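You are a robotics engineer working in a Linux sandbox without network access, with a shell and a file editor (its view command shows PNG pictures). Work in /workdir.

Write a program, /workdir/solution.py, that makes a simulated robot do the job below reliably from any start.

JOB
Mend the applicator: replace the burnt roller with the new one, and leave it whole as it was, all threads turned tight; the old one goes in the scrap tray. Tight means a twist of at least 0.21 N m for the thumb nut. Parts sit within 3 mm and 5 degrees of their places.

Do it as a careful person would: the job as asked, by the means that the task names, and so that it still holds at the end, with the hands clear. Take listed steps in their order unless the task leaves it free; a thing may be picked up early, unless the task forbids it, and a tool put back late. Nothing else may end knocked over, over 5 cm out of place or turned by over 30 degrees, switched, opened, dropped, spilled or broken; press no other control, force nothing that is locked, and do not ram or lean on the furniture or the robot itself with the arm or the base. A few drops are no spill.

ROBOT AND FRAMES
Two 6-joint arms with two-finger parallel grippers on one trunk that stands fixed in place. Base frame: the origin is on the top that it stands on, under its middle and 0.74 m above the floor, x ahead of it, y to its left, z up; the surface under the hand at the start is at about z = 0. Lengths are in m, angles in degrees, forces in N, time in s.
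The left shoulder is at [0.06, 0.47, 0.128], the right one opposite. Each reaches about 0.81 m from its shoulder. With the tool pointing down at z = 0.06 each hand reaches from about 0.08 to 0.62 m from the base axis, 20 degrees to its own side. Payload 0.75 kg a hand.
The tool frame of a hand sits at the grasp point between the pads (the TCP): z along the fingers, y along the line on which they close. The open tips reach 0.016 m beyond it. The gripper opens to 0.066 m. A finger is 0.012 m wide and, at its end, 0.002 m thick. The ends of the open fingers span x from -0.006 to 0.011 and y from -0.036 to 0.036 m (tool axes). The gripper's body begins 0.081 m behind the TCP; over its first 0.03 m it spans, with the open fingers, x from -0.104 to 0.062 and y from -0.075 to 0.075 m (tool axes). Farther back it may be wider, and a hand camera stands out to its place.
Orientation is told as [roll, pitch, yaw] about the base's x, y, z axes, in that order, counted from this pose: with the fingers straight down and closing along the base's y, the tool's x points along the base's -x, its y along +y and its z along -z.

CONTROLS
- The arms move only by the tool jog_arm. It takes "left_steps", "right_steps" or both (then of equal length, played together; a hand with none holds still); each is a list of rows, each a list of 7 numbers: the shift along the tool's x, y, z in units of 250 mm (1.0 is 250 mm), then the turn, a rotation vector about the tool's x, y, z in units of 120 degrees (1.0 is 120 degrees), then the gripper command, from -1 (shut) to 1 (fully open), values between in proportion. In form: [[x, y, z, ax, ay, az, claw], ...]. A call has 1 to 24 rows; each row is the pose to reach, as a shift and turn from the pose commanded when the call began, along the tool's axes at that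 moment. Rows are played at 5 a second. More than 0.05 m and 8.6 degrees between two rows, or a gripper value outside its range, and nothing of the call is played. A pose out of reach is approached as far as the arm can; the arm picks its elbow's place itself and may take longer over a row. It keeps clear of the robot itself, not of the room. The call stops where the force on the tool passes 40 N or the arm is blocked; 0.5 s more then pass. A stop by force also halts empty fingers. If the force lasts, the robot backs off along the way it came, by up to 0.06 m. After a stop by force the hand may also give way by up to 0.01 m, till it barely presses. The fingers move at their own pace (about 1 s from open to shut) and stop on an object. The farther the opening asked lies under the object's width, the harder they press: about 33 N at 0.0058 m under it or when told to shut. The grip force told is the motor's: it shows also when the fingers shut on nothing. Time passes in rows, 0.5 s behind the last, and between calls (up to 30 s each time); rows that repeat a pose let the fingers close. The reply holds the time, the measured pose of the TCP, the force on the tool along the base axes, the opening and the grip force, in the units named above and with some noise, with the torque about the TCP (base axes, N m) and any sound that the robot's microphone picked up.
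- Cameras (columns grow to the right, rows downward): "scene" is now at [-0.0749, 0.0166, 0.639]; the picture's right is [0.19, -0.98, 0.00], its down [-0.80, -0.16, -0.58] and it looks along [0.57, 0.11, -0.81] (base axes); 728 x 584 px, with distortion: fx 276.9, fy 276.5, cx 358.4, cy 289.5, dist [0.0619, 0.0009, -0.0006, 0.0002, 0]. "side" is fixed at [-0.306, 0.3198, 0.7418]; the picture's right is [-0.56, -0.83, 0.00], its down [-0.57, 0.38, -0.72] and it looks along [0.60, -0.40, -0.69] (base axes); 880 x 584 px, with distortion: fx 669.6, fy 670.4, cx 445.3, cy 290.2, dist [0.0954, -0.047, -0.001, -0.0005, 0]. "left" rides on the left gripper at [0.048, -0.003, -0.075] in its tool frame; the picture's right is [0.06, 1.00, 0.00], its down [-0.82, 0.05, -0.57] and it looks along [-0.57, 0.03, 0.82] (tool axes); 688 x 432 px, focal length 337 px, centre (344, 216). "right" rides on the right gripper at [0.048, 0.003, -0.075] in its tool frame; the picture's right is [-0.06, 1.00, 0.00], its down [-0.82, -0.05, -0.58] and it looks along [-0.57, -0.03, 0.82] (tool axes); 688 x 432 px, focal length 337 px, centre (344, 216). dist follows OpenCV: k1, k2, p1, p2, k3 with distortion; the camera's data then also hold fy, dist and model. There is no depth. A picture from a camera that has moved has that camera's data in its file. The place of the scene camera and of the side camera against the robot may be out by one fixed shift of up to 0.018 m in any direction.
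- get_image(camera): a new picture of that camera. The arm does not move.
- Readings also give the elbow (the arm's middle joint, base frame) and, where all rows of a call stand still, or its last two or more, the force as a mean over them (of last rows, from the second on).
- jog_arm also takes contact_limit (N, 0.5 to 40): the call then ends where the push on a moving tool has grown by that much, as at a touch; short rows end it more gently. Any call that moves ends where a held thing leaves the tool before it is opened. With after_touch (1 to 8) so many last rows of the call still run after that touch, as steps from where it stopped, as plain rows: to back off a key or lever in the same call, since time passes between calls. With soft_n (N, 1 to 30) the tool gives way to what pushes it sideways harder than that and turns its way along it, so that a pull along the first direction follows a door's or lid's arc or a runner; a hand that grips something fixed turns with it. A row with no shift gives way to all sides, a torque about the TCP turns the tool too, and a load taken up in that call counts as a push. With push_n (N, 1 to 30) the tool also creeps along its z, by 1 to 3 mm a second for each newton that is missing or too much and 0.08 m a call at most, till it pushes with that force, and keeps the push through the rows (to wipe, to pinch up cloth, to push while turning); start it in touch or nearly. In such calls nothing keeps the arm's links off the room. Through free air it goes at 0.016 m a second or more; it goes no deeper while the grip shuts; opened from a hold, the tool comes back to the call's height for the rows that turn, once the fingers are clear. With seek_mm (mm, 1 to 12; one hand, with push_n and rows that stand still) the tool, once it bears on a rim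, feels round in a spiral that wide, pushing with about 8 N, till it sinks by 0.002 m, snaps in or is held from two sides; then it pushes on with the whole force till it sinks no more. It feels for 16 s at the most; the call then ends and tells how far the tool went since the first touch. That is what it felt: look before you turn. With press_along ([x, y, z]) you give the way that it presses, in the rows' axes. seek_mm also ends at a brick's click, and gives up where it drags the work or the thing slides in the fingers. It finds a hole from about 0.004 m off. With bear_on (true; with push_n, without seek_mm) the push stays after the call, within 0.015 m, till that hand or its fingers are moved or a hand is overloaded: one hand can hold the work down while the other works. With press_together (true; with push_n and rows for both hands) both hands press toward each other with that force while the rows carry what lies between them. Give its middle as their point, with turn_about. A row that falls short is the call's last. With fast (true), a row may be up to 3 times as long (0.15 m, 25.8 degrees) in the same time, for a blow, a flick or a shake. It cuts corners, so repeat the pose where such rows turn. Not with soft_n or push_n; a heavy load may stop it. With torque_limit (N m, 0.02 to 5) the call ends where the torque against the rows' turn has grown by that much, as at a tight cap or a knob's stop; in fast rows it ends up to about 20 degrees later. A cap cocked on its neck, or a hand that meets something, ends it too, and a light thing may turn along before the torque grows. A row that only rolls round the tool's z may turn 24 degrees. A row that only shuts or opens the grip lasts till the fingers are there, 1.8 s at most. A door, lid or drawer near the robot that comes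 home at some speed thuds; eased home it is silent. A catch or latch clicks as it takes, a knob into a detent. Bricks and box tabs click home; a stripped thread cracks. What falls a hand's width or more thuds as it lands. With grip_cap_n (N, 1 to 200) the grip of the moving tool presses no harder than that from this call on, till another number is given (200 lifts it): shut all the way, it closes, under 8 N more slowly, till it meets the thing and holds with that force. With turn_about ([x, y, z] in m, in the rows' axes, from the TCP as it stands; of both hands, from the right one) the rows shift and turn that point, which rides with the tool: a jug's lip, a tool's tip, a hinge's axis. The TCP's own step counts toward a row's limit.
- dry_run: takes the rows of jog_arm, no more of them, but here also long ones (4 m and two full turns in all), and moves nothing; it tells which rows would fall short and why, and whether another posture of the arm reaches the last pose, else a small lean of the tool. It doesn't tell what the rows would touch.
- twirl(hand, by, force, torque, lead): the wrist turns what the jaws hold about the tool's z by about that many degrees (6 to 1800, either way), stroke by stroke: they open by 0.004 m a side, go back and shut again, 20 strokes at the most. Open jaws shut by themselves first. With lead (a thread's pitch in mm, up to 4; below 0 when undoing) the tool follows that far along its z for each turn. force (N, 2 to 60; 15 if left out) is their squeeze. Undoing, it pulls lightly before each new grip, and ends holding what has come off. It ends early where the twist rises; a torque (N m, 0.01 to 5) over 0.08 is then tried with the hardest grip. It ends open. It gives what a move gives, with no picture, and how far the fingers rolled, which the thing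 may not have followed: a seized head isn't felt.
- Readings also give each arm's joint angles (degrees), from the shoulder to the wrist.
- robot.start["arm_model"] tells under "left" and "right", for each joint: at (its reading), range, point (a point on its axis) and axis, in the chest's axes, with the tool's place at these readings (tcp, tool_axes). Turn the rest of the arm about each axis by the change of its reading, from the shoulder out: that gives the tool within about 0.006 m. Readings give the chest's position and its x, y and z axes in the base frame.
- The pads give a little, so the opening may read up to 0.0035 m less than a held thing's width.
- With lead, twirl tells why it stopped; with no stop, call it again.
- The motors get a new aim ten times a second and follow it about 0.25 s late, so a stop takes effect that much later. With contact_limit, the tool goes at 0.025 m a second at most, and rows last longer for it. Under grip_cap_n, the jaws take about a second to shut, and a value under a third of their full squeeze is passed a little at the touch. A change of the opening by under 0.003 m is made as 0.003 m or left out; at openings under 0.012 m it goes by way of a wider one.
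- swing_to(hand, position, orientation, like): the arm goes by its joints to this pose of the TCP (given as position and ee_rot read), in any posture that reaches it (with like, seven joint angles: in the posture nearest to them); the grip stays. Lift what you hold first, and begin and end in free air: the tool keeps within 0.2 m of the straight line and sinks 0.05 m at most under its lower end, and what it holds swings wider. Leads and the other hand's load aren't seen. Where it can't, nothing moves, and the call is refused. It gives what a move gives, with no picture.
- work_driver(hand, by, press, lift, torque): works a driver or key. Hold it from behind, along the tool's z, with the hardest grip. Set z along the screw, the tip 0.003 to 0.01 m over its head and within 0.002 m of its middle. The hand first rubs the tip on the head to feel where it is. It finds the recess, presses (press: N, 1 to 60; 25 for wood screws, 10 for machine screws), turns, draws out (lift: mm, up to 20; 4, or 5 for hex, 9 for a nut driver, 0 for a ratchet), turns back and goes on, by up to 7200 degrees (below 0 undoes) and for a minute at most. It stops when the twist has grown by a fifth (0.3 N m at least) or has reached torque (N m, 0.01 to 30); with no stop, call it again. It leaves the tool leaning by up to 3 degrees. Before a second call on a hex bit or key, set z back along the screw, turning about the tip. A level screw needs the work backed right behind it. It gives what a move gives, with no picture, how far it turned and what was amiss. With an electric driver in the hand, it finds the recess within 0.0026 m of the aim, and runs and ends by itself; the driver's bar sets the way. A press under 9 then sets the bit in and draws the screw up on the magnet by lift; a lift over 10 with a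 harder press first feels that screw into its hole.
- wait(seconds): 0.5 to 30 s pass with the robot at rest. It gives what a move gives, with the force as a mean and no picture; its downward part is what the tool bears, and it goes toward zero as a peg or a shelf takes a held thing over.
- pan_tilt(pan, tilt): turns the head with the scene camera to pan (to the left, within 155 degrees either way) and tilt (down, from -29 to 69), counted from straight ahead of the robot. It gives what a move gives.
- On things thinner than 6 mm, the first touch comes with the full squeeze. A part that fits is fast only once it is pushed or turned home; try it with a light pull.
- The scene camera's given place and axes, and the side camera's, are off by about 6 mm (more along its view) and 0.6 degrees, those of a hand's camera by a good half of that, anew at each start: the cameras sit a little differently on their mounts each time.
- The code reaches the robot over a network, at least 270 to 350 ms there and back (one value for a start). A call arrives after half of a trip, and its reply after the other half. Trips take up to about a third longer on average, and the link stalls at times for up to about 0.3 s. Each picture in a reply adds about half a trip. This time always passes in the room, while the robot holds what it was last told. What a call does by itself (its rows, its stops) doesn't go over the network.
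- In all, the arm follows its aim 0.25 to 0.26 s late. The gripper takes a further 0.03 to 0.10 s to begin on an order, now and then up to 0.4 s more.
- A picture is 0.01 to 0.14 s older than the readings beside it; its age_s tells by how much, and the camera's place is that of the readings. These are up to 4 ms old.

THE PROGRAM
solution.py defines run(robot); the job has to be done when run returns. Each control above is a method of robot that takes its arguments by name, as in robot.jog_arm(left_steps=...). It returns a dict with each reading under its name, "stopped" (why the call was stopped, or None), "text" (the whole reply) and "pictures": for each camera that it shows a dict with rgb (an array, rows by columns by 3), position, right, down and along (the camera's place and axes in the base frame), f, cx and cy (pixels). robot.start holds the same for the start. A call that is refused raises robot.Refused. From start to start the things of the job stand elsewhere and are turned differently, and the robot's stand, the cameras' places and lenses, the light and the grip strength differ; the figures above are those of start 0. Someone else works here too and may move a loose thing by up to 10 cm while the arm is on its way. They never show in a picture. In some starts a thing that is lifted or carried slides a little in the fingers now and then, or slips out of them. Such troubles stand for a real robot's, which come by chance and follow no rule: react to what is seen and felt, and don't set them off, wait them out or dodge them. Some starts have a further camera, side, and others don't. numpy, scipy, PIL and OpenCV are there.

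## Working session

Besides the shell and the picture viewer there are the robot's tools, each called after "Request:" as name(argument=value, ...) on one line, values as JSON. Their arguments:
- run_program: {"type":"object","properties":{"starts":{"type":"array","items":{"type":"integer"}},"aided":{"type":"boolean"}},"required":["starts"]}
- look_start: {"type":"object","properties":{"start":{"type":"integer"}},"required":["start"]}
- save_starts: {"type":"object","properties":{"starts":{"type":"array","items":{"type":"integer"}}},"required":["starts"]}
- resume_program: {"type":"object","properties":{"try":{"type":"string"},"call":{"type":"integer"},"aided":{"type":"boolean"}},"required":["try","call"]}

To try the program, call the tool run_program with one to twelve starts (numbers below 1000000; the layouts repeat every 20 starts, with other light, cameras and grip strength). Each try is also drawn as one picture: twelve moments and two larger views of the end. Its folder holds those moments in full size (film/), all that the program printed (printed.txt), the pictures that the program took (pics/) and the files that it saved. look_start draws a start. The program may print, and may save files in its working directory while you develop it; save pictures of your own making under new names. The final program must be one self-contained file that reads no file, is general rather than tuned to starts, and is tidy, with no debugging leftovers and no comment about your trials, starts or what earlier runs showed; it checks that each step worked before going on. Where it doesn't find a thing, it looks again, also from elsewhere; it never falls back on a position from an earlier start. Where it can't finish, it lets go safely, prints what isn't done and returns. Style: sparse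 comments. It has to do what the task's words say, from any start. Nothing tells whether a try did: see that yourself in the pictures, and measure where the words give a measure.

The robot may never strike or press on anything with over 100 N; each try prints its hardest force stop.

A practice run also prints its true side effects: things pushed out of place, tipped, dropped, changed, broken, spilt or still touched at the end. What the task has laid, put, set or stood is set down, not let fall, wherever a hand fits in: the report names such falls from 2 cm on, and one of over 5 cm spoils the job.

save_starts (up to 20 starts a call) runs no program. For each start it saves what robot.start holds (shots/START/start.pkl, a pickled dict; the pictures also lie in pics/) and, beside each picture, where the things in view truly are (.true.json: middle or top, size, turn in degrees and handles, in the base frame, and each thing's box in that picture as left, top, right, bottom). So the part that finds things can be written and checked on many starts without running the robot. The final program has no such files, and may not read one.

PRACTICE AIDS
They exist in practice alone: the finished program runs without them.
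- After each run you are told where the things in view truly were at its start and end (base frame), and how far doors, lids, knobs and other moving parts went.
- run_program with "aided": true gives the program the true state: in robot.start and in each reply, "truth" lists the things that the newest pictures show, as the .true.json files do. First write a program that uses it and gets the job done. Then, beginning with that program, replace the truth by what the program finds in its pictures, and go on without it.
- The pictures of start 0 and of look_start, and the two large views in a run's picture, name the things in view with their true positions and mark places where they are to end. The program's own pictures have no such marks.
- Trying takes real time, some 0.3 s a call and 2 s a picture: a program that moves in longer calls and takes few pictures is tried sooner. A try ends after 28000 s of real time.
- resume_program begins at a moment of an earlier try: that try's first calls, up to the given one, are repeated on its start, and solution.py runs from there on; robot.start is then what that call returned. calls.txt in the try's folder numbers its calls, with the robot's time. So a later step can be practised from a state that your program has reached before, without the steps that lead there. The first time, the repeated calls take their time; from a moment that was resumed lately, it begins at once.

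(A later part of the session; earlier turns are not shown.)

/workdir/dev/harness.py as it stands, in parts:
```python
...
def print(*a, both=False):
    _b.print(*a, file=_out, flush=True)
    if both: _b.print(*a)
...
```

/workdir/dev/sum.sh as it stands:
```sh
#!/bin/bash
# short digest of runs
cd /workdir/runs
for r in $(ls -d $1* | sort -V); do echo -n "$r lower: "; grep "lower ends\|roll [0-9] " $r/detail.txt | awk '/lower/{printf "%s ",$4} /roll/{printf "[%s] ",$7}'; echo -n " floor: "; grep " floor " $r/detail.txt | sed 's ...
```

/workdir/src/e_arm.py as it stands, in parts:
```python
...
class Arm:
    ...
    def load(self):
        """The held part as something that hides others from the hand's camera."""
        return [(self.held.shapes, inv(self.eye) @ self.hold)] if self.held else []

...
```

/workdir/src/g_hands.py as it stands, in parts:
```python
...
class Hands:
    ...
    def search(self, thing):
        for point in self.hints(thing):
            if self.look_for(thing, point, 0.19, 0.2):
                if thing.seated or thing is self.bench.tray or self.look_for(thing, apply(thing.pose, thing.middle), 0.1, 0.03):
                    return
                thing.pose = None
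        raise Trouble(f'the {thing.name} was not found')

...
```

```bash
cd /workdir && dev/sum.sh 020; head -2 runs/020_start31/detail.txt; grep -n "\->" runs/020_start31/detail.txt | cut -c1-300; sed -n '/park thumb nut/,/park bridge/p' runs/020_start31/detail.txt | cut -c1-220; ls runs | grep 020
```

```text
020_start24 lower: 0.0 -0.1 -1.9 0.8 0.4 -0.1 [0.02] [0.21] [0.25] [0.29] [0.32] [0.34] [0.37]  floor: 55:0.98 29:0.93 42:0.97 
020_start25 lower: 0.4 0.6 -1.1 2.7 -0.6 -1.6 [0.02] [0.39]  floor: 62:0.98 31:0.96 43:0.97 
020_start26 lower: -0.5  floor: 62:0.98 
020_start27 lower: 0.4 -0.4 -0.3 -0.5 0.7 -0.3 [0.05] [0.35] [0.43]  floor: 56:0.98 29:0.96 38:0.97 
020_start28 lower: -0.9 1.2  floor: 61:0.98 30:0.96 
020_start29 lower: 0.5 -0.5 1.4 -0.0 1.1 -0.9 [0.04] [0.23] [0.31] [0.37] [0.38]  floor: 61:0.98 29:0.96 0:0.0) 
020_start31 lower: 2.0 0.7 0.7 -0.0 -0.4 -1.0 [0.05] [0.12] [0.16] [0.30] [0.34] [0.37] [0.41]  floor: 57:0.98 28:0.96 48:0.97 
020_start32 lower: -0.1 -0.3 0.8 -0.2 -0.8 -0.7 [0.00] [0.10] [0.19] [0.12] [0.21] [0.34]  floor: 60:0.98 28:0.93 51:0.98 
020_start35 lower: 0.8 0.6 0.5 0.1 0.4 -0.7 [0.03] [0.07] [0.11] [0.07] [0.07] [0.08] [0.12] [0.06] [0.12] [0.18] [0.14] [0.22] [0.30] [0.27] [0.29] [0.34] [0.34] [0.41]  floor: 51:0.98 27:0.96 44:0.97 
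020_start37 lower: 0.2 0.7 1.9 2.6 0.3 -1.1 [0.04] [0.18] [0.40]  floor: 57:0.98 30:0.96 43:0.97 
020_start38 lower: 2.2 1.8 0.0 -0.5 -0.1 -0.7 [-0.01] [0.36]  floor: 54:0.98 29:0.96 41:0.97 
020_start39 lower: 0.8 -0.9  floor: 56:0.98 30:0.96 
/workdir/runs/020_start31
== #0 t=0 survey 
47:   #75 jog_arm {} -> stopped in row 5 (right hand): the held thing left the tool; the commanded pose is now the measured one | []
64:   #88 jog_arm {} -> stopped in row 7 (right hand): the force on the tool passed its limit at 63 N (the readings are from after the stop); the commanded pose is now the measured one | []
302:   #314 jog_arm {'torque_limit': 0.1} -> stopped in row 11 (right hand): the torque grew by the amount asked; the commanded pose is now the measured one | []
== #66 t=153 park thumb nut
  plan thumb nut ('right', 'tilt 0', '[229.5 -77.5 126.6 | yaw -89.2 lean 0.1]', '[140.0 -240.0 20.0 | yaw -120.0 lean 0.0]')
== #66 t=153 take right thumb nut
   #69 right to [229.6 -77.4 176.6 | yaw -89.2 lean 0.1] miss [ 0.  -0.3  1.2 -0.1  0.1 -0.2] F [-3.6, -9.8, -7.2] w 50.5
  #70 sight right q 0.70 n 581 x [-0.3  0.6 -0.3  0.2  0.  -0. ] [228.5 -31.2 -0.2 | yaw 0.8 lean 0.1] [-0.2  0.6 -0.2  0.1  0.  -0. ]
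   #71 right to [229.2 -77.5 161.7 | yaw -89.2 lean 0.1] miss [ 0.5 -0.1 -1.5  0.1 -0.1  0.1] F [1.7, 4.0, 5.4] w 50.5
   #72 right to [229.2 -77.5 138.7 | yaw -89.2 lean 0.1] miss [-0.   0.3 -0.2  0.1 -0.2  0.1] F [1.3, 2.4, 6.6] w 50.5
   #73 right to [229.2 -77.5 126.7 | yaw -89.2 lean 0.1] miss [-0.3 -0.4  0.2  0.1 -0.1  0.1] F [0.6, 4.0, 5.6] w 50.5
   #74 right grip w 31.2 F 32.8 at [228.9 -77.9 126.7 | yaw -89.0 lean 0.3]
   #75 jog_arm {} -> stopped in row 5 (right hand): the held thing left the tool; the commanded pose is now the measured one | []
!! #75 Trouble in follow: the thumb nut slipped from the fingers
Setback: the thumb nut slipped from the fingers.
== #75 t=172 recover 
   #77 right to [229.0 -78.7 201.9 | yaw -88.8 lean 0.0] miss [-0.2  0.2  6.6  1.  -0.3  0.1] F [-0.8, 0.3, -7.4] w 45.2
== #77 t=176 search thumb nut
== #77 t=176 look_for thumb nut
   #80 right to [221.1 -97.0 190.0 | yaw -113.3 lean 0.0] miss [ 0.6  0.1  0.4  0.1 -0.1  0.3] F [7.2, 15.7, 5.0] w 66.1
  #81 sight right q 0.59 n 712 x [ 0.1  0.   0.5  0.1  0.2 -0. ] [228.1 -32.8 0.3 | yaw 0.8 lean 0.2] [-0.2  0.   0.3  0.1  0.2 -0. ]
  #81 on_pins thumb nut q 0.75 n 87 x [-0.1  0.1  7.5 -0.  -0.  -0. ] [228.9 -78.8 106.8 | yaw 0.8 lean 0.2] [-1.47 -0.07 -0.19] true [0.23, -0.086] z [0.107, 0.127] yaw 159.0 tilt 0
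== #81 t=181 unscrew 
   #83 right to [229.1 -78.9 166.8 | yaw 136.6 lean 0.0] miss [-0.2  1.4  0.1  0.2 -0.1 -0. ] F [-3.4, -9.2, -2.9] w 50.2
  #84 sight right q 0.66 n 408 x [-0.2 -0.   0.   0.1  0.1  0.1] [228.0 -32.8 0.0 | yaw 0.9 lean 0.1] [-0.3  0.   0.   0.   0.1  0.1]
  #84 on_pins thumb nut q 0.68 n 103 x [-0.3  0.2  8.   0.   0.1 -0. ] [228.5 -78.7 107.0 | yaw 0.9 lean 0.1] [-1.93 -0.05 -0.19] true [0.23, -0.086] z [0.107, 0.127] yaw 159.0 tilt 0
   #85 right to [228.8 -78.9 139.0 | yaw 136.7 lean 0.0] miss [-0.5 -0.6  0.2 -0.1  0.1 -0.2] F [0.2, 3.1, 6.4] w 50.2
   #86 right to [228.8 -78.9 127.0 | yaw 136.7 lean 0.0] miss [ 0.4 -0.   0.3  0.1 -0.  -0.3] F [0.6, 2.9, 6.1] w 50.2
   #87 right grip w 30.8 F 33.7 at [229.1 -79.2 127.2 | yaw 136.4 lean 0.1]
   #88 jog_arm {} -> stopped in row 7 (right hand): the force on the tool passed its limit at 63 N (the readings are from after the stop); the commanded pose is now the measured one | []
   #90 right to [217.7 -96.7 157.8 | yaw -122.5 lean 4.5] miss [-0.5  2.9  6.   1.6 -0.4 -1.3] F [0.6, -1.0, -8.5] w 44.1
   #93 right to [228.8 -78.9 167.0 | yaw 136.7 lean 0.0] miss [ 0.6  0.9  0.6  0.1 -0.1 -0.1] F [-4.7, -10.0, -2.1] w 50.2
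  #94 sight right q 0.66 n 406 x [-0.2  0.5  0.   0.   0.1 -0. ] [228.1 -32.3 0.0 | yaw 0.8 lean 0.1] [-0.2  0.4  0.   0.   0.1 -0. ]
  #94 on_pins thumb nut q 0.70 n 103 x [-0.2  0.1  8.2  0.   0.  -0. ] [228.7 -78.2 107.2 | yaw 0.8 lean 0.1] [-1.88 -0.05 -0.19] true [0.23, -0.086] z [0.107, 0.127] yaw 154.0 tilt 0
== #94 t=208 park thumb nut
  plan thumb nut ('right', 'tilt 0', '[228.9 -78.4 127.0 | yaw -89.2 lean 0.1]', '[140.0 -240.0 20.0 | yaw -120.0 lean 0.0]')
== #94 t=208 take right thumb nut
   #97 right to [228.9 -78.4 177.0 | yaw -89.2 lean 0.1] miss [ 0.2 -0.3  0.8 -0.2 -0.1 -0.3] F [-0.8, -2.5, -7.7] w 50.2
  #98 sight right q 0.70 n 565 x [-0.2  0.3 -0.5  0.1  0.  -0.2] [228.2 -32.4 -0.4 | yaw 0.7 lean 0.1] [-0.1  0.4 -0.4  0.1  0.  -0.2]
   #99 right to [228.7 -78.6 161.5 | yaw -89.3 lean 0.1] miss [ 0.5 -0.4 -1.1  0.1 -0.1  0.1] F [1.1, 4.9, 5.9] w 50.2
   #100 right to [228.7 -78.6 138.5 | yaw -89.3 lean 0.1] miss [ 0.5 -0.4  0.   0.  -0.1 -0.2] F [2.4, 2.1, 6.2] w 50.2
   #101 right to [228.7 -78.6 126.5 | yaw -89.3 lean 0.1] miss [ 0.2 -0.6  0.2  0.1 -0.1  0. ] F [1.6, 2.4, 5.5] w 50.2
   #102 right grip w 31.2 F 33.3 at [228.7 -79.3 126.4 | yaw -89.3 lean 0.2]
   #103 right to [228.7 -79.3 152.4 | yaw -89.3 lean 0.2] miss [ 0.3 -0.2 -2.4 -0.4  0.2  0.2] F [-0.5, -1.1, -9.9] w 30.4
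  #104 hold thumb nut q 0.67 n 127 x [-2.5 -0.2  6.8  0.2  0.3  0. ]  in tool [-3.1 -0.2 26.7] [-0.008  0.002 -1.   ] true [0.23, -0.084] z [0.123, 0.143] yaw 160.0 tilt 0 is [229.1 -76.4 123.3 | yaw 90.8 lean 0.6]
== #104 t=227 set_down right
   #105 right to [138.2 -242.8 91.7 | yaw -120.0 lean 0.5] miss [-0.1 -0.2  0.4 -0.   0.1  0. ] F [-0.2, 0.5, 5.8] w 30.4
  #106 hold thumb nut q 0.65 n 136 x [ 0.1 -0.  -0.2  0.3  0.3 -0. ]  in tool [-2.9 -0.3 26.5] [-0.013  0.008 -1.   ] true [0.138, -0.247] z [0.063, 0.083] yaw 129.0 tilt 0 is [139.9 -240.4 65.6 | yaw 60.1 lean 0.5]
  #106 floor (57, np.float64(0.9827586206896551))
   #107 right to [138.3 -242.7 46.5 | yaw -120.0 lean 0.9] miss [-0.7  0.2  0.1 -0.  -0.  -0.1] F [1.0, 2.6, 5.9] w 30.4
   #108 right to [138.3 -242.7 34.5 | yaw -120.0 lean 0.9] miss [-0.6 -0.2  0.2 -0.1 -0.  -0.2] F [0.2, 0.5, 6.7] w 30.4
   #109 right to [138.3 -242.7 32.5 | yaw -120.0 lean 0.9] miss [-0.4 -0.1  0.1 -0.1 -0.  -0.2] F [1.7, 1.0, 6.2] w 30.4
   #110 right to [138.3 -242.7 30.5 | yaw -120.0 lean 0.9] miss [-0.1  0.5 -0.2 -0.1 -0.1 -0.2] F [0.7, 2.1, 6.3] w 30.4
   #111 right to [138.3 -242.7 28.5 | yaw -120.0 lean 0.9] miss [ 0.1  0.8  0.5 -0.1 -0.1  0.1] F [0.0, 2.1, 5.8] w 30.4
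   #112 right to [138.3 -242.7 26.5 | yaw -120.0 lean 0.9] miss [ 0.2  0.7  2.  -0.  -0.2  0. ] F [-0.8, 1.5, 17.9] w 30.4
  #112 lower ends 2.0 above
== #112 t=240 let_go right
   #114 right to [138.4 -241.9 78.2 | yaw -119.9 lean 1.0] miss [ 0.1  0.7 -0.4 -0.  -0.  -0. ] F [-0.1, 0.1, -10.2] w 50.2
  #115 spot thumb nut q 0.61 n 95 x [ 0.2  1.   2.2 -0.   0.1 -0. ] [140.2 -239.1 2.2 | yaw 60.0 lean 0.1] [-1.52 -0.07 -0.21] true [0.139, -0.245] z [0.0, 0.02] yaw 129.0 tilt 0
== #115 t=244 park bridge
020_start24
020_start25
020_start26
020_start27
020_start28
020_start29
020_start31
020_start32
020_start35
020_start37
020_start38
020_start39
```

```bash
cd /workdir && sed -n '/mount bridge/,/mount thumb/p' runs/020_start32/detail.txt | cut -c1-220 | head -50;  sed -n '/mount new/,/mount bridge/p' runs/020_start29/detail.txt | cut -c1-220 | head -30
```

```text
== #188 t=380 mount bridge
== #188 t=380 fetch bridge
  plan bridge ('right', 'tilt 0', '[287.4 -305.5 16.8 | yaw -119.8 lean 0.2]', '[276.9 -77.8 104.7 | yaw -89.4 lean 0.0]')
== #188 t=380 take right bridge
   #190 right to [287.6 -305.2 106.8 | yaw -119.8 lean 0.2] miss [ 0.8  1.2  3.9  0.3 -0.5 -0.2] F [2.2, 0.8, 8.0] w 65.6
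  #191 spot bridge q 0.83 n 120 x [ 3.4  1.7  0.5  0.  -0.  -0.1] [293.6 -299.0 -0.8 | yaw -29.9 lean 0.2] [-0.38  0.21  0.58] true [0.294, -0.302] z [0.0, 0.012] yaw -121.0 tilt 0
   #192 right to [290.9 -303.6 72.2 | yaw -119.9 lean 0.2] miss [ 0.7  1.4  2.1  0.3 -0.4 -0.2] F [1.2, 2.2, 6.1] w 65.6
  #193 spot bridge q 0.81 n 143 x [-0.1  0.5  0.4 -0.1  0.1  0.1] [293.5 -298.4 -0.4 | yaw -29.9 lean 0.4] [-0.4   0.21  0.59] true [0.294, -0.302] z [0.0, 0.012] yaw -121.0 tilt 0
   #195 right to [290.7 -303.3 52.6 | yaw -119.9 lean 0.4] miss [-0.6  0.1  0.3  0.2 -0.2  0.2] F [2.5, 1.2, 7.1] w 45.6
   #196 right to [290.7 -303.3 29.6 | yaw -119.9 lean 0.4] miss [ 0.7 -0.9  0.3  0.2 -0.1 -0.1] F [1.8, 1.4, 6.5] w 45.6
   #197 right to [290.7 -303.3 17.6 | yaw -119.9 lean 0.4] miss [ 1.1  0.2  0.4  0.1 -0.1 -0.1] F [2.5, 1.7, 5.9] w 45.6
   #198 right grip w 0.0 F 23.6 at [291.5 -302.5 17.9 | yaw -120.0 lean 0.2]
!! #198 Trouble in take: the fingers missed the bridge
Setback: the fingers missed the bridge.
== #198 t=402 recover 
   #200 right to [291.2 -302.1 68.3 | yaw -120.0 lean 0.3] miss [0.4 0.4 0.8 0.1 0.  0.1] F [-1.7, 0.2, -8.6] w 45.0
== #200 t=407 search bridge
== #200 t=407 look_for bridge
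   #202 right to [277.4 -310.2 190.0 | yaw -143.7 lean 0.0] miss [-0.9 -0.3  1.   0.2  0.2  0.4] F [-0.2, 0.1, -9.1] w 65.9
  #203 find bridge: none
   #204 right to [149.9 -280.2 260.0 | yaw -135.0 lean 0.0] miss [-0.4 -0.2 -0.4 -0.  -0.2 -0.2] F [1.1, -0.4, -8.4] w 65.9
  #205 find bridge q 0.84 n 69 x [ 0.8 -0.2  0.1 -0.  -0.  -1.7] [217.8 -337.2 0.1 | yaw -31.7 lean 0.0] [ 218. -337.    6.] true [0.217, -0.339] z [0.0, 0.012] yaw -123.0 tilt 0
== #205 t=418 look_for bridge
   #207 right to [202.5 -350.0 190.0 | yaw -139.9 lean 0.0] miss [ 0.4  0.5  1.3  0.  -0.  -0.1] F [4.5, 6.9, 6.3] w 65.9
  #208 find bridge q 0.80 n 144 x [ 0.7  0.5 -0.8 -0.  -0.1 -1.6] [218.1 -337.0 -0.8 | yaw -31.6 lean 0.1] [ 218. -337.    5.] true [0.217, -0.339] z [0.0, 0.012] yaw -123.0 tilt 0
== #208 t=431 look_for bridge
   #210 right to [202.8 -349.9 100.0 | yaw -139.9 lean 0.0] miss [-0.9 -1.   0.5  0.2 -0.3 -0.1] F [0.3, 0.8, 6.8] w 65.9
  #211 find bridge q 0.78 n 204 x [ 1.  -0.1 -1.1  0.  -0.2 -1.6] [217.8 -337.4 -1.1 | yaw -31.6 lean 0.2] [ 218. -337.    5.] true [0.217, -0.339] z [0.0, 0.012] yaw -123.0 tilt 0
== #211 t=438 mount bridge
== #211 t=438 fetch bridge
  plan bridge ('right', 'tilt 0', '[214.7 -342.3 16.9 | yaw -121.6 lean 0.2]', '[276.9 -77.8 104.7 | yaw -89.4 lean 0.0]')
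== #211 t=438 take right bridge
   #213 right to [214.4 -342.4 106.9 | yaw -121.6 lean 0.2] miss [ 0.8 -0.3  0.4  0.   0.1 -0.1] F [-7.5, -5.4, -5.9] w 65.9
  #214 spot bridge q 0.86 n 118 x [-0.3  0.1  0.2 -0.1  0.1  0. ] [217.5 -337.4 -0.9 | yaw -31.6 lean 0.2] [-0.34  0.2   0.59] true [0.217, -0.339] z [0.0, 0.012] yaw -123.0 tilt 0
   #215 right to [214.4 -342.1 72.1 | yaw -121.6 lean 0.2] miss [-0.4  0.3 -0.3  0.2  0.1 -0.1] F [1.1, -0.1, 7.4] w 65.9
  #216 spot bridge q 0.82 n 147 x [ 0.2  0.3  0.4 -0.2  0.1  0.2] [217.6 -337.1 -0.5 | yaw -31.4 lean 0.3] [-0.38  0.21  0.58] true [0.217, -0.339] z [0.0, 0.012] yaw -123.0 tilt 0
   #218 right to [214.7 -341.9 52.5 | yaw -121.4 lean 0.3] miss [ 0.4  1.  -1.  -0.1 -0.1  0.1] F [2.0, 1.3, 7.0] w 46.1
   #219 right to [214.7 -341.9 29.5 | yaw -121.4 lean 0.3] miss [ 0.   0.4 -0.5 -0.2 -0.2  0.1] F [1.6, -0.2, 6.9] w 46.1
   #220 right to [214.7 -341.9 17.5 | yaw -121.4 lean 0.3] miss [-0.4 -0.1  0.8 -0.2 -0.2  0.2] F [0.9, 1.9, 6.7] w 46.1
   #221 right grip w 25.8 F 33.6 at [214.4 -342.2 18.2 | yaw -121.2 lean 0.5]
   #222 right to [214.4 -342.2 78.2 | yaw -121.2 lean 0.5] miss [-0.2 -0.8 -1.2 -0.2  0.2  0.1] F [0.2, 0.6, -12.5] w 25.8
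  #223 hold bridge q 0.87 n 242 x [ 0.3 -0.2 -0.9 -0.  -0.2 -0.4]  in tool [-5.9 -0.1 17.8] [ 0.006 -0.003 -1.   ] true [0.217, -0.34] z [0.059, 0.071] yaw -122.0 tilt 0 is [217.3 -338.2 59.2 | yaw -30.9 lean 0.4]
   #224 right to [248.7 -78.1 150.4 | yaw -89.5 lean 0.4] miss [-0.1 -1.2 -5.  -0.7  0.4  0.1] F [-5.4, -11.3, -5.9] w 25.8
  #225 hold bridge q 0.88 n 236 x [-0.3 -0.   0.5  0.1 -0.4  0.2]  in tool [-6.2 -0.2 18.2] [ 0.012 -0.001 -1.   ] true [0.251, -0.076] z [0.127, 0.14] yaw -90.0 tilt 1 is [248.7 -73.4 127.0 | yaw 0.4 lean 0.4]
  #225 sight right q 0.61 n 200 x [0.3 0.3 0.  0.4 0.2 0.1] [276.6 -36.7 0.1 | yaw 0.7 lean 0.4] [0.  0.8 0.1 0.4 0.1 0.1]
   #226 right to [277.1 -78.4 149.1 | yaw -89.1 lean 0.3] miss [ 0.9 -0.6 -1.6 -0.4  0.1 -0.1] F [-8.9, -14.6, -8.5] w 25.8
   #227 right to [277.1 -78.4 142.1 | yaw -89.1 lean 0.3] miss [1.4 0.2 1.5 0.  0.  0.2] F [7.5, 14.1, 1.2] w 25.8
   #228 right to [277.1 -78.4 135.1 | yaw -89.1 lean 0.3] miss [ 1.2  0.3 -2.3 -0.1  0.   0.2] F [3.0, 4.2, 2.8] w 25.8
   #229 right to [277.1 -78.4 149.1 | yaw -89.1 lean 0.3] miss [ 0.3  0.  -1.5 -0.3  0.2  0.2] F [-0.5, -1.8, -10.4] w 25.8
   #230 right to [277.1 -78.4 142.1 | yaw -89.1 lean 0.3] miss [ 0.3  0.4 -0.3  0.  -0.1  0.2] F [9.0, 16.9, -0.4] w 25.8
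== #136 t=278 mount new roller
== #136 t=278 fetch new roller
  plan new roller ('left', 'tilt 10', '[327.9 60.7 37.1 | yaw 150.0 lean 10.0]', '[228.7 -46.5 71.4 | yaw 103.9 lean 10.0]')
== #136 t=278 take left new roller
   #138 left to [314.3 68.5 125.8 | yaw 150.0 lean 10.0] miss [ 0.1  0.   2.2 -0.6  0.2 -0.3] F [-8.6, 14.9, -4.3] w 65.7
  #139 spot new roller q 0.51 n 161 x [12.8 -6.6  0.9 -0.1  0.  -0. ] [339.2 54.9 0.7 | yaw -0.0 lean 0.1] [-0.05 -0.05 -0.1 ] true [0.339, 0.062] z [0.0, 0.052] yaw 139.0 tilt 0
   #140 left to [332.4 59.0 92.1 | yaw 150.0 lean 10.0] miss [-0.5 -0.7  2.3 -0.3  0.1 -0.2] F [-7.6, 12.8, 0.0] w 65.7
!! #141 Trouble in spot: the new roller is not where it was
Setback: the new roller is not where it was.
== #141 t=287 recover 
   #142 left to [331.8 58.2 144.5 | yaw 149.9 lean 10.1] miss [ 1.1  0.4  0.1  0.2 -0.3 -0.1] F [-0.3, -1.6, -7.7] w 65.7
== #142 t=290 search new roller
== #142 t=290 look_for new roller
   #144 left to [328.1 71.5 190.0 | yaw 123.9 lean 0.0] miss [ 0.4 -0.4 -0.3 -0.2 -0.2  0.1] F [-12.2, 15.3, -9.0] w 65.7
  #145 find new roller q 0.59 n 119 x [-0.1  0.   1.2 -0.1  0.1 -0. ] [387.7 16.7 1.2 | yaw -0.0 lean 0.1] [388.  17.  27.] true [0.388, 0.025] z [0.0, 0.052] yaw 139.0 tilt 0
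== #145 t=294 look_for new roller
   #147 left to [376.0 32.9 100.0 | yaw 125.9 lean 0.0] miss [ 0.1  0.6  0.8 -0.  -0.2 -0.1] F [-14.2, 18.1, -4.0] w 65.7
  #148 find new roller q 0.59 n 180 x [-0.6  0.8  0.8 -0.1  0.  -0. ] [387.8 17.7 0.8 | yaw -0.0 lean 0.1] [388.  18.  27.] true [0.388, 0.025] z [0.0, 0.052] yaw 139.0 tilt 0
== #148 t=302 mount new roller
== #148 t=302 fetch new roller
  plan new roller ('left', 'tilt 10', '[388.6 16.4 38.1 | yaw 120.0 lean 10.1]', '[228.7 -46.5 71.4 | yaw 103.9 lean 10.0]')
== #148 t=302 take left new roller
   #150 left to [380.8 30.2 126.7 | yaw 120.0 lean 10.1] miss [ 0.4  0.2 -0.2  0.2 -0.1  0.4] F [13.9, -20.1, 3.6] w 65.7
  #151 spot new roller q 0.62 n 166 x [-0.2 -0.2  0.1 -0.1 -0.   0. ] [387.6 17.4 0.9 | yaw 0.0 lean 0.3] [-0.17 -0.04 -0.09] true [0.388, 0.025] z [0.0, 0.052] yaw 139.0 tilt 0
   #152 left to [383.6 24.7 92.4 | yaw 120.0 lean 10.2] miss [ 1.1  0.1  1.   0.1 -0.2  0.1] F [2.8, -3.7, 7.1] w 65.7
  #153 spot new roller q 0.59 n 198 x [ 0.1  0.6 -0.2 -0.1 -0.   0. ] [387.7 18.0 0.7 | yaw 0.0 lean 0.3] [-0.18 -0.04 -0.07] true [0.388, 0.025] z [0.0, 0.052] yaw 139.0 tilt 0
   #155 left to [388.4 16.8 73.1 | yaw 120.0 lean 10.3] miss [ 0.4  0.5 -0.3  0.  -0.1  0. ] F [-12.3, 16.8, -0.8] w 55.5
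   #156 left to [388.4 16.8 50.1 | yaw 120.0 lean 10.3] miss [-0.1  0.5  0.2 -0.  -0.1 -0.2] F [4.4, -3.7, 5.4] w 55.5
   #157 left to [388.4 16.8 38.1 | yaw 120.0 lean 10.3] miss [ 0.1 -0.3  0.5 -0.1 -0.1 -0.2] F [3.4, -3.5, 5.9] w 55.5
   #158 left grip w 34.7 F 32.8 at [388.3 16.4 38.3 | yaw 119.9 lean 10.4]
```

```bash
cd /workdir && python - <<'E'
import pickle
D=pickle.load(open('runs/020_start31/log.pkl','rb'))
for n in (74,75,76,86,87,88,89,90):
    name,kw,r=D['log'][n-1]
    print(n,name,{k:(v if 'steps' not in k else (len(v),[round(x,3) for x in v[0]],[round(x,3) for x in v[-1]])) for k,v in kw.items()})
    print('   ',[r[k] for k in ('time','right_position','right_ee_rot','right_force','right_moment','right_grip_width','right_grasp_force','right_joint angles')],r['stopped'])
print(D['log'][87][2]['text'])
E
cat runs/020_start31/printed.txt; sed -n 80,95p runs/020_start31/calls.txt | cut -c1-200; for s in 26 28 39; do tail -5 runs/020_start$s/detail.txt | cut -c1-200; cat runs/020_start$s/printed.txt; ls runs/020_start$s | head -3; done
```

```text
74 jog_arm {'right_steps': (3, [-0.003, -0.001, -0.04, 0.006, -0.011, -0.002, 0.53], [-0.003, -0.001, -0.04, 0.006, -0.011, -0.002, -1.0]), 'grip_cap_n': 200.0}
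    [170.0, [0.236, -0.0883, 0.1281], [-3.8, 2.5, 92.3], [4.5, 8.6, 2.4], [-0.3, 0.04, 0.03], 0.0312, 32.8, [67.4, 14.4, 0.0, 90.4, -4.7, 76.0, -23.8]] None
75 jog_arm {'right_steps': (5, [-0.002, -0.007, -0.065, 0.005, -0.009, 0.002, -1.0], [0.004, -0.011, -0.142, 0.005, -0.009, 0.004, -1.0])}
    [172.2, [0.2364, -0.0892, 0.1533], [-3.8, 2.8, 92.1], [1.3, 0.3, -0.4], [0.07, 0.06, 0.0], 0.0, 25.9, [67.4, 13.4, 0.0, 86.9, -4.7, 80.7, -24.1]] stopped in row 5 (right hand): the held thing left the tool; the commanded pose is now the measured one
76 jog_arm {'right_steps': (3, [-0.002, -0.004, -0.04, 0.004, -0.011, 0.001, -1.0], [-0.002, -0.004, -0.04, 0.004, -0.011, 0.001, 0.364]), 'grip_cap_n': 200.0}
    [174.2, [0.2364, -0.0892, 0.1532], [-3.8, 2.8, 92.1], [1.0, 3.7, -4.5], [-0.11, 0.0, 0.02], 0.0452, 0.1, [67.4, 13.4, 0.0, 86.9, -4.7, 80.7, -24.1]] None
86 jog_arm {'right_steps': (5, [0.001, -0.001, 0.012, 0.0, 0.0, 0.0, 0.53], [0.003, 0.001, 0.048, -0.0, -0.0, -0.002, 0.53])}
    [193.0, [0.2369, -0.0882, 0.1287], [0.7, -4.5, -42.2], [0.6, 2.9, 6.1], [-0.34, 0.01, -0.01], 0.0502, 0.2, [67.2, 14.5, 0.0, 90.1, -4.5, 76.2, 110.5]] None
87 jog_arm {'right_steps': (3, [0.001, 0.005, -0.04, -0.01, 0.004, 0.002, 0.53], [0.001, 0.005, -0.04, -0.01, 0.004, 0.002, -1.0]), 'grip_cap_n': 200}
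    [194.8, [0.2368, -0.0885, 0.1286], [0.6, -4.5, -42.2], [1.9, 2.8, 1.6], [-0.2, 0.07, -0.08], 0.0308, 33.7, [67.2, 14.5, 0.0, 90.1, -4.5, 76.3, 110.5]] None
88 jog_arm {'right_steps': (11, [0.0, 0.0, 0.0, 0.0, 0.0, -0.167, -1.0], [0.0, 0.0, 0.0, 0.0, 0.0, -1.833, -1.0])}
    [196.9, [0.2274, -0.1082, 0.1296], [-5.2, 5.2, 59.9], [0.5, -4.0, 2.5], [-0.04, -0.08, 0.02], 0.0, 25.4, [67.4, 13.7, 0.0, 91.3, -4.6, 80.9, 8.2]] stopped in row 7 (right hand): the force on the tool passed its limit at 63 N (the readings are from after the stop); the commanded pose is now the measured one
89 jog_arm {'right_steps': (3, [-0.002, -0.003, -0.038, -0.002, -0.012, 0.0, -1.0], [-0.002, -0.003, -0.038, -0.002, -0.012, 0.0, 0.348]), 'grip_cap_n': 200.0}
    [198.9, [0.2259, -0.1062, 0.1293], [-4.9, 4.8, 58.6], [1.1, -0.6, -4.5], [-0.35, 0.03, 0.02], 0.0441, 0.0, [67.5, 13.7, 0.0, 91.3, -4.1, 80.5, 9.6]] None
90 jog_arm {'right_steps': (4, [-0.002, 0.003, -0.076, -0.005, -0.012, 0.013, 0.348], [0.008, -0.005, -0.156, -0.005, -0.012, 0.016, 0.348])}
    [200.5, [0.2255, -0.1034, 0.1651], [-4.5, 3.1, 57.0], [0.6, -1.0, -8.5], [0.24, -0.2, 0.07], 0.0441, 0.0, [67.6, 11.7, 0.0, 87.1, -3.9, 85.2, 10.9]] None
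time: 196.9
left_position: [0.1508, 0.28, 0.2588]
left_ee_rot: [0.0, 0.1, -44.8]
left_force: [-1.4, 0.0, -1.9]
left_moment: [-0.28, -0.21, 0.05]
left_grip_width: 0.0661
left_grasp_force: 0.1
left_joint angles: [64.5, -27.7, 0.0, 110.5, 0.1, 97.3, 19.6]
left_elbow: [0.0232, 0.5479, 0.421]
right_position: [0.2274, -0.1082, 0.1296]
right_ee_rot: [-5.2, 5.2, 59.9]
right_force: [0.5, -4.0, 2.5]
right_moment: [-0.04, -0.08, 0.02]
right_grip_width: 0.0
right_grasp_force: 25.4
right_joint angles: [67.4, 13.7, 0.0, 91.3, -4.6, 80.9, 8.2]
right_elbow: [0.1099, -0.351, 0.4052]
right joints allow a turn about the tool's z of: [160.0, -180.0]
chest position: [0.0001, 0.0001, 0.1279]
chest axes: [[1.0, 0.0001, 0.0], [-0.0001, 1.0, 0.0], [0.0, 0.0, 1.0]]
head pan, tilt: [0.6, 61.6]
stops so far: 1, the hardest at 63 N
stopped in row 7 (right hand): the force on the tool passed its limit at 63 N (the readings are from after the stop); the commanded pose is now the measured one
!! #75 Trouble in follow: the thumb nut slipped from the fingers
calls 335 pictures 44 cpu 63 time 689.4
80 181.1 s jog_arm
81 181.3 s get_image
82 183.5 s jog_arm
83 188.7 s jog_arm
84 189.0 s get_image
85 191.1 s jog_arm
86 193.0 s jog_arm
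87 194.8 s jog_arm
88 196.9 s jog_arm
89 198.9 s jog_arm
90 200.5 s jog_arm
91 202.1 s jog_arm
92 203.2 s swing_to
93 207.8 s jog_arm
94 208.1 s get_image
95 211.2 s jog_arm
== #106 t=238 look_for bridge
   #109 right to [306.1 -170.0 190.0 | yaw -129.4 lean 0.0] miss [ 0.4  0.3  0.4 -0.  -0.   0.1] F [9.9, 12.5, 6.1] w 66.0
  #110 find bridge: none
   #111 right to [150.0 -280.0 260.0 | yaw -135.0 lean 0.0] miss [ 0.2 -0.1  0.6 -0.1  0.2  0.2] F [5.4, 8.3, 7.0] w 66.0
  #112 find bridge: none
detail.txt
pics
printed.txt
== #110 t=228 take left burnt roller
   #111 right to [150.0 -280.0 260.0 | yaw -135.0 lean 0.0] miss [ 1.7  1.4  1.9 -0.   0.1 -0.2] F [0.6, 1.2, -6.7] w 45.6
   #112 left to [258.3 8.8 210.0 | yaw 113.3 lean 0.0] miss [ 2.8 -0.1 -0.1  0.1  0.   0.1] F [-7.0, 19.2, -9.2] w 65.9
  #113 sight left q 0.57 n 637 x [-17.1   2.9   1.5  -0.6   1.9   1. ] [284.1 -41.7 -0.0 | yaw 0.2 lean 0.1] [-0.  -0.  -0.  -0.1  0.   0. ]
   #114 left to [241.8 -0.5 180.0 | yaw 162.9 lean 0.0] miss [ 2.1  0.2  0.2  0.2 -0.1 -0.2] F [8.3, -18.8, 5.6] w 65.9
detail.txt
pics
printed.txt
== #109 t=237 let_go right
   #111 right to [87.2 -166.6 68.0 | yaw -120.0 lean 4.9] miss [-0.3  0.9 -0.6 -0.1 -0.2 -0.3] F [1.4, 0.7, -9.2] w 45.5
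  #112 spot bridge q 0.82 n 131 x [-0.6  0.9 -1.3 -0.1  0.   0.2] [79.4 -179.1 -1.3 | yaw -29.8 lean 0.1] [-0.54  0.2   0.6 ] true [0.075, -0.175] z [0.0, 0.012] yaw -121.0 tilt 0
== #112 t=240 scrap 
== #112 t=240 fetch burnt roller
detail.txt
pics
printed.txt
```

View /workdir/runs/020_start31/v084.jpg

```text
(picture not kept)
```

```bash
cd /workdir && grep "hold " runs/020_start31/detail.txt | cut -c1-110; python - <<'E'
import pickle,glob
for run in ('020_start31','020_start29','020_start27'):
    D=pickle.load(open(f'runs/{run}/log.pkl','rb')); print(run)
    for n,(name,kw,r) in enumerate(D['log'][:72],1):
        st=kw.get('right_steps')
        if st and len(st)==11 and st[0][6]==-1: print(n,[r[k] for k in ('right_position','right_force','right_moment','right_grip_width')],r['right_joint angles'][6])
E
echo; for r in runs/01[789]* runs/020*; do grep -H "slipped" $r/detail.txt | grep '!!' | cut -c1-150; done; echo; for r in runs/01[789]* runs/020*; do grep -H " hold " $r/detail.txt | python3 -c "
import sys,re
for l in sys.stdin:
    m=re.search(r' x \[([^\]]*)\]',l); x=[float(v) for v in m.group(1).split()]
    if max(abs(x[0]),abs(x[2]))>3 or abs(x[4])>4: print(l[5:130])
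"; done
```

```text
  #104 hold thumb nut q 0.67 n 127 x [-2.5 -0.2  6.8  0.2  0.3  0. ]  in tool [-3.1 -0.2 26.7] [-0.008  0.002 
  #106 hold thumb nut q 0.65 n 136 x [ 0.1 -0.  -0.2  0.3  0.3 -0. ]  in tool [-2.9 -0.3 26.5] [-0.013  0.008 
  #124 hold bridge q 0.89 n 179 x [-0.5 -0.   0.9 -0.  -0.2 -0. ]  in tool [14.  -0.  17.9] [ 0.003 -0.001 -1.
  #126 hold bridge q 0.86 n 184 x [ 0.1  0.  -0.2  0.   0.2 -0.3]  in tool [14.2 -0.1 17.7] [-0.    -0.001 -1.
  #152 hold burnt roller q 0.74 n 272 x [ 0.4  0.1  0.   0.  -1.1 -0. ]  in tool [ 7.7  0.1 35.8] [-0.155  0.0
  #154 hold burnt roller q 0.79 n 268 x [ 0.2 -0.   2.   0.  -0.  -0. ]  in tool [ 7.9  0.1 37.7] [-0.154  0.0
  #156 hold burnt roller q 0.74 n 272 x [-0.1  0.   0.1  0.  -0.1 -0. ]  in tool [ 7.7  0.1 37.8] [-0.152  0.0
  #179 hold new roller q 0.73 n 277 x [ 0.2  0.1 -0.7 -0.  -0.   0. ]  in tool [ 3.1  0.1 37.2] [-0.004 -0.002
  #181 hold new roller q 0.79 n 273 x [ 0.  -0.  -0.1  0.  -0.  -0. ]  in tool [ 3.2  0.1 37.1] [-0.004 -0.002
  #224 hold bridge q 0.86 n 242 x [ 0.3 -0.  -0.   0.  -0.3 -0.4]  in tool [-5.   0.  18.5] [ 0.001 -0.001 -1.
  #226 hold bridge q 0.88 n 234 x [-0.4 -0.   2.9  0.3  3.2  0.4]  in tool [-4.7 -0.1 21.7] [-0.054  0.004 -0.
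  #256 hold thumb nut q 0.63 n 120 x [-0.1 -0.1  1.1 -0.   0.4  0. ]  in tool [-0.1 -0.1 21.4] [-0.004 -0.004 
  #258 hold thumb nut q 0.61 n 121 x [-0.2  0.   0.2  0.   0.1 -0. ]  in tool [-0.2 -0.1 21.6] [-0.007 -0.003 
020_start31
18 [[0.2357, -0.0878, 0.1225], [0.3, 2.1, 3.4], [0.25, 0.11, -0.05], 0.03] -108.9
22 [[0.2366, -0.0879, 0.1232], [2.2, 2.6, 1.2], [-0.2, 0.17, -0.08], 0.0308] -109.1
26 [[0.2364, -0.0878, 0.1237], [3.0, 3.9, 2.5], [-0.4, 0.2, -0.05], 0.0312] -109.1
30 [[0.236, -0.0879, 0.1244], [-1.8, -4.4, 0.8], [0.24, 0.03, -0.05], 0.0304] -108.9
34 [[0.2354, -0.0879, 0.1254], [0.2, 1.4, 3.3], [0.14, 0.11, -0.08], 0.0304] -108.7
38 [[0.2355, -0.0878, 0.1259], [1.4, -0.6, 0.1], [0.24, 0.06, -0.01], 0.0308] -108.4
44 [[0.2357, -0.0878, 0.1271], [-1.0, 2.5, 3.4], [0.19, 0.1, -0.08], 0.0312] -109.4
48 [[0.2367, -0.0883, 0.1274], [1.8, -0.2, 0.3], [-0.58, 0.09, -0.1], 0.0304] -109.6
52 [[0.2366, -0.0879, 0.128], [-1.8, -0.5, 0.0], [-0.26, 0.13, -0.07], 0.0304] -109.8
56 [[0.2357, -0.088, 0.1284], [-0.4, 1.4, 2.7], [-0.17, 0.12, -0.05], 0.0312] -110.0
60 [[0.2363, -0.0881, 0.1286], [3.3, 5.0, 5.3], [-0.28, 0.27, -0.1], 0.0308] -109.7
020_start29
18 [[0.2277, -0.0774, 0.1229], [1.2, 3.2, 3.1], [-0.5, 0.28, -0.1], 0.0304] -108.4
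22 [[0.2265, -0.0773, 0.1234], [-1.8, -0.1, 1.5], [0.21, -0.16, -0.04], 0.0307] -108.3
26 [[0.2277, -0.0775, 0.124], [1.3, 2.0, -0.1], [-0.52, 0.07, -0.03], 0.031] -108.2
30 [[0.2273, -0.0774, 0.1245], [-0.7, -3.8, -0.1], [-0.02, 0.01, -0.08], 0.0304] -108.0
34 [[0.2277, -0.0773, 0.1254], [-0.8, 2.3, 2.9], [-0.36, 0.1, -0.06], 0.0304] -108.2
38 [[0.2273, -0.0772, 0.1257], [0.9, 2.7, 2.5], [0.18, 0.09, -0.02], 0.031] -107.5
42 [[0.2279, -0.0776, 0.1264], [-1.5, -1.5, 0.3], [-0.51, 0.02, -0.04], 0.0307] -107.6
46 [[0.2271, -0.0775, 0.127], [0.5, 3.4, 4.6], [0.02, 0.07, -0.09], 0.0304] -107.4
50 [[0.2281, -0.0776, 0.1274], [-0.1, -1.0, -0.4], [-0.43, 0.08, -0.04], 0.031] -107.3
54 [[0.2269, -0.0779, 0.1279], [-1.3, -2.4, 0.1], [0.18, -0.03, -0.07], 0.031] -107.2
58 [[0.2274, -0.0776, 0.1282], [2.9, 3.9, -0.3], [-0.21, 0.03, 0.02], 0.0304] -107.2
020_start27
18 [[0.2348, -0.0394, 0.1224], [-1.2, 0.2, 2.7], [0.49, 0.05, -0.04], 0.0304] -110.8
22 [[0.2355, -0.0393, 0.1231], [-0.5, -2.7, 2.0], [0.28, 0.0, -0.05], 0.031] -110.1
26 [[0.2354, -0.0395, 0.1235], [-1.9, -3.3, -0.8], [0.55, 0.03, -0.06], 0.031] -109.9
30 [[0.2354, -0.0396, 0.124], [-2.1, -8.0, 0.3], [0.61, -0.07, -0.03], 0.0304] -109.4
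34 [[0.2354, -0.0393, 0.1246], [0.3, 3.1, 2.1], [-0.15, 0.05, -0.09], 0.0307] -108.7
38 [[0.2355, -0.0392, 0.1249], [-0.1, -1.2, -0.6], [0.07, 0.09, -0.09], 0.031] -108.0
42 [[0.2352, -0.0392, 0.1253], [2.5, 7.1, 6.1], [0.51, 0.04, -0.06], 0.0304] -107.8
46 [[0.2366, -0.0391, 0.126], [-1.6, -5.5, -0.2], [-0.19, 0.1, -0.08], 0.0304] -107.3
50 [[0.2364, -0.0394, 0.1269], [0.0, -0.3, 0.2], [-0.1, 0.08, -0.03], 0.031] -106.9
54 [[0.2355, -0.0389, 0.1275], [-2.6, -4.4, 0.2], [0.39, -0.12, -0.02], 0.031] -106.7
58 [[0.2352, -0.0394, 0.1285], [-0.6, -1.7, -0.2], [-0.18, 0.13, -0.05], 0.0304] -106.6
62 [[0.2354, -0.0393, 0.1289], [0.8, 0.6, 0.5], [0.13, 0.01, -0.05], 0.031] -106.3

runs/018_start13/detail.txt:!! #125 Slip in follow: the burnt roller slipped from the fingers
runs/018_start13/detail.txt:!! #125 Slip in follow: the burnt roller slipped from the fingers
runs/018_start7/detail.txt:!! #196 Slip in follow: the bridge slipped from the fingers
runs/018_start7/detail.txt:!! #196 Slip in follow: the bridge slipped from the fingers
runs/019_start13/detail.txt:!! #196 Trouble in follow: the bridge slipped from the fingers
runs/019_start13/detail.txt:!! #196 Trouble in follow: the bridge slipped from the fingers
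runs/019_start2/detail.txt:!! #101 Trouble in follow: the bridge slipped from the fingers
runs/019_start2/detail.txt:!! #101 Trouble in follow: the bridge slipped from the fingers
runs/020_start26/detail.txt:!! #104 Trouble in follow: the bridge slipped from the fingers
runs/020_start31/detail.txt:!! #75 Trouble in follow: the thumb nut slipped from the fingers
runs/020_start31/detail.txt:!! #75 Trouble in follow: the thumb nut slipped from the fingers

017_start0/detail.txt:  #155 hold new roller q 0.48 n 272 x [ 3.2 -0.1 14.6 -0.1  0.6 -0. ]  in tool [ 6.   0.  52.3] [-0.006
018_start10/detail.txt:  #127 hold burnt roller q 0.84 n 277 x [ 0.6  0.   4.3 -0.  -0.   0. ]  in tool [ 9.1 -0.  39.6] [-0.
018_start14/detail.txt:  #129 hold burnt roller q 0.69 n 246 x [ 1.   0.   6.4  0.  -0.1 -0. ]  in tool [ 9.1  0.  42.7] [-0.
018_start6/detail.txt:  #213 hold bridge q 0.83 n 169 x [-0.8  0.  -0.7  0.1 19.3  0.5]  in tool [20.   0.1 11.3] [-0.326  0.
018_start6/detail.txt:  #226 hold bridge q 0.90 n 174 x [-1.1 -0.1  0.1 -0.1 10.9  0. ]  in tool [19.6  0.1  7.8] [-0.5   -0.
018_start6/detail.txt:  #235 hold bridge q 0.92 n 183 x [-0.2  0.  -0.2 -0.   4.3  0. ]  in tool [19.5  0.1  6.3] [-0.563 -0.
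018_start6/detail.txt:  #249 hold bridge q 0.51 n 194 x [ 1.2  0.5 -0.8  0.3 10.6  1. ]  in tool [20.4  0.8  2.2] [-0.706 -0.
019_start13/detail.txt:  #129 hold burnt roller q 0.80 n 267 x [ 0.5  0.   4.3 -0.  -0.1  0. ]  in tool [ 9.   0.  39.6] [-0.
019_start6/detail.txt:  #290 hold thumb nut q 0.77 n 116 x [ 0.1 -0.1 -0.8  0.1  4.8  0. ]  in tool [ 2.7 -0.1 19.4] [-0.096 
019_start8/detail.txt:  #212 hold bridge q 0.85 n 233 x [-0.4  0.1 -0.6 -0.1  7.6  0.1]  in tool [-1.4 -0.  18.7] [-0.134 -0.
019_start9/detail.txt:  #209 hold bridge q 0.37 n 169 x [ 3.1 -0.3 -1.3  0.  -0.  -0.4]  in tool [16.1 -0.4 16.3] [ 0.005  0.
020_start31/detail.txt:  #104 hold thumb nut q 0.67 n 127 x [-2.5 -0.2  6.8  0.2  0.3  0. ]  in tool [-3.1 -0.2 26.7] [-0.008
020_start35/detail.txt:  #235 hold thumb nut q 0.69 n 131 x [  2.    0.1  -0.6  -0.5 -16.5  -0.1]  in tool [-2.7  0.3 17.6] [
020_start35/detail.txt:  #237 hold thumb nut q 0.64 n 123 x [-2.6 -0.   2.8  0.4 16.2  0.1]  in tool [-1.8  0.1 21.2] [ 0.003
020_start38/detail.txt:  #80 hold thumb nut q 0.90 n 116 x [ 0.4  0.   4.8  0.2  8.2 -0. ]  in tool [ 2.1 -0.  23.8] [-0.15  
020_start39/detail.txt:  #102 hold bridge q 0.88 n 184 x [ 0.2  0.   1.4 -0.1 -4.3 -0.1]  in tool [13.5 -0.1 20. ] [ 0.083  0
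```

```bash
cd /workdir && sed -n '/park bridge/,$p' runs/020_start26/detail.txt | cut -c1-220; ls runs/020_start26/pics | tail -5; cd dev; python - <<'E'
import cv2,glob,numpy as np
fs=sorted(glob.glob('../runs/020_start26/pics/*.png'))[-2:]
a,b=[cv2.imread(f) for f in fs]
a=cv2.copyMakeBorder(a,0,b.shape[0]-a.shape[0],0,0,cv2.BORDER_CONSTANT)
cv2.imwrite('m.png',np.hstack([a,b]))
E
```

```text
== #94 t=214 park bridge
  plan bridge ('right', 'tilt 0', '[274.4 -64.6 104.6 | yaw -90.5 lean 0.2]', '[304.8 -360.0 18.0 | yaw 180.0 lean 0.0]')
== #94 t=214 take right bridge
   #96 right to [274.3 -64.8 154.6 | yaw -90.5 lean 0.2] miss [-0.4  0.3 -1.1 -0.3  0.1 -0.2] F [-9.4, -15.2, -6.6] w 45.9
  #97 sight right q 0.72 n 502 x [ 0.2  0.   0.2  0.2 -0.1 -0.1] [274.9 -43.8 0.2 | yaw -0.6 lean 0.2] [ 0.2  0.3  0.2  0.2 -0.  -0.1]
   #98 right to [274.6 -64.3 140.2 | yaw -90.6 lean 0.2] miss [ 0.1  0.5 -0.5  0.3 -0.3 -0.2] F [1.3, 3.8, 6.2] w 45.9
   #99 right to [274.6 -64.3 117.2 | yaw -90.6 lean 0.2] miss [ 0.5  0.4 -0.5  0.2  0.   0. ] F [1.6, 3.6, 5.7] w 45.9
   #100 right to [274.6 -64.3 105.2 | yaw -90.6 lean 0.2] miss [ 0.3 -0.7 -1.1  0.1  0.   0. ] F [-0.1, -0.9, 4.1] w 45.9
   #101 right grip w 25.4 F 32.0 at [274.8 -64.8 103.9 | yaw -90.7 lean 0.5]
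   #102 right to [274.8 -64.8 149.9 | yaw -90.7 lean 0.5] miss [-1.1 -0.3 -3.8 -0.3  0.5  0.2] F [-0.8, -2.8, -10.0] w 25.4
  #103 hold bridge q 0.91 n 173 x [ 0.4 -0.  -0.  -0.  -0.1 -0.1]  in tool [14.7 -0.  16.7] [-0.001  0.005 -1.   ] true [0.279, -0.076] z [0.129, 0.142] yaw -90.0 tilt 1 is [273.4 -79.8 129.4 | yaw -0.2 lean 0.5]
== #103 t=230 set_down right
   #104 jog_arm {} -> stopped in row 6 (right hand): the held thing left the tool; the commanded pose is now the measured one | []
!! #104 Trouble in follow: the bridge slipped from the fingers
Setback: the bridge slipped from the fingers.
== #104 t=234 recover 
   #106 right to [318.4 -154.8 184.1 | yaw -117.7 lean 0.9] miss [-0.9  0.3  8.8  1.1 -0.6  0.1] F [-1.6, -1.9, -7.4] w 45.3
== #106 t=238 search bridge
== #106 t=238 look_for bridge
   #109 right to [306.1 -170.0 190.0 | yaw -129.4 lean 0.0] miss [ 0.4  0.3  0.4 -0.  -0.   0.1] F [9.9, 12.5, 6.1] w 66.0
  #110 find bridge: none
   #111 right to [150.0 -280.0 260.0 | yaw -135.0 lean 0.0] miss [ 0.2 -0.1  0.6 -0.1  0.2  0.2] F [5.4, 8.3, 7.0] w 66.0
  #112 find bridge: none
137_right.png
140_scene.json
140_scene.png
141_side.json
141_side.png
```

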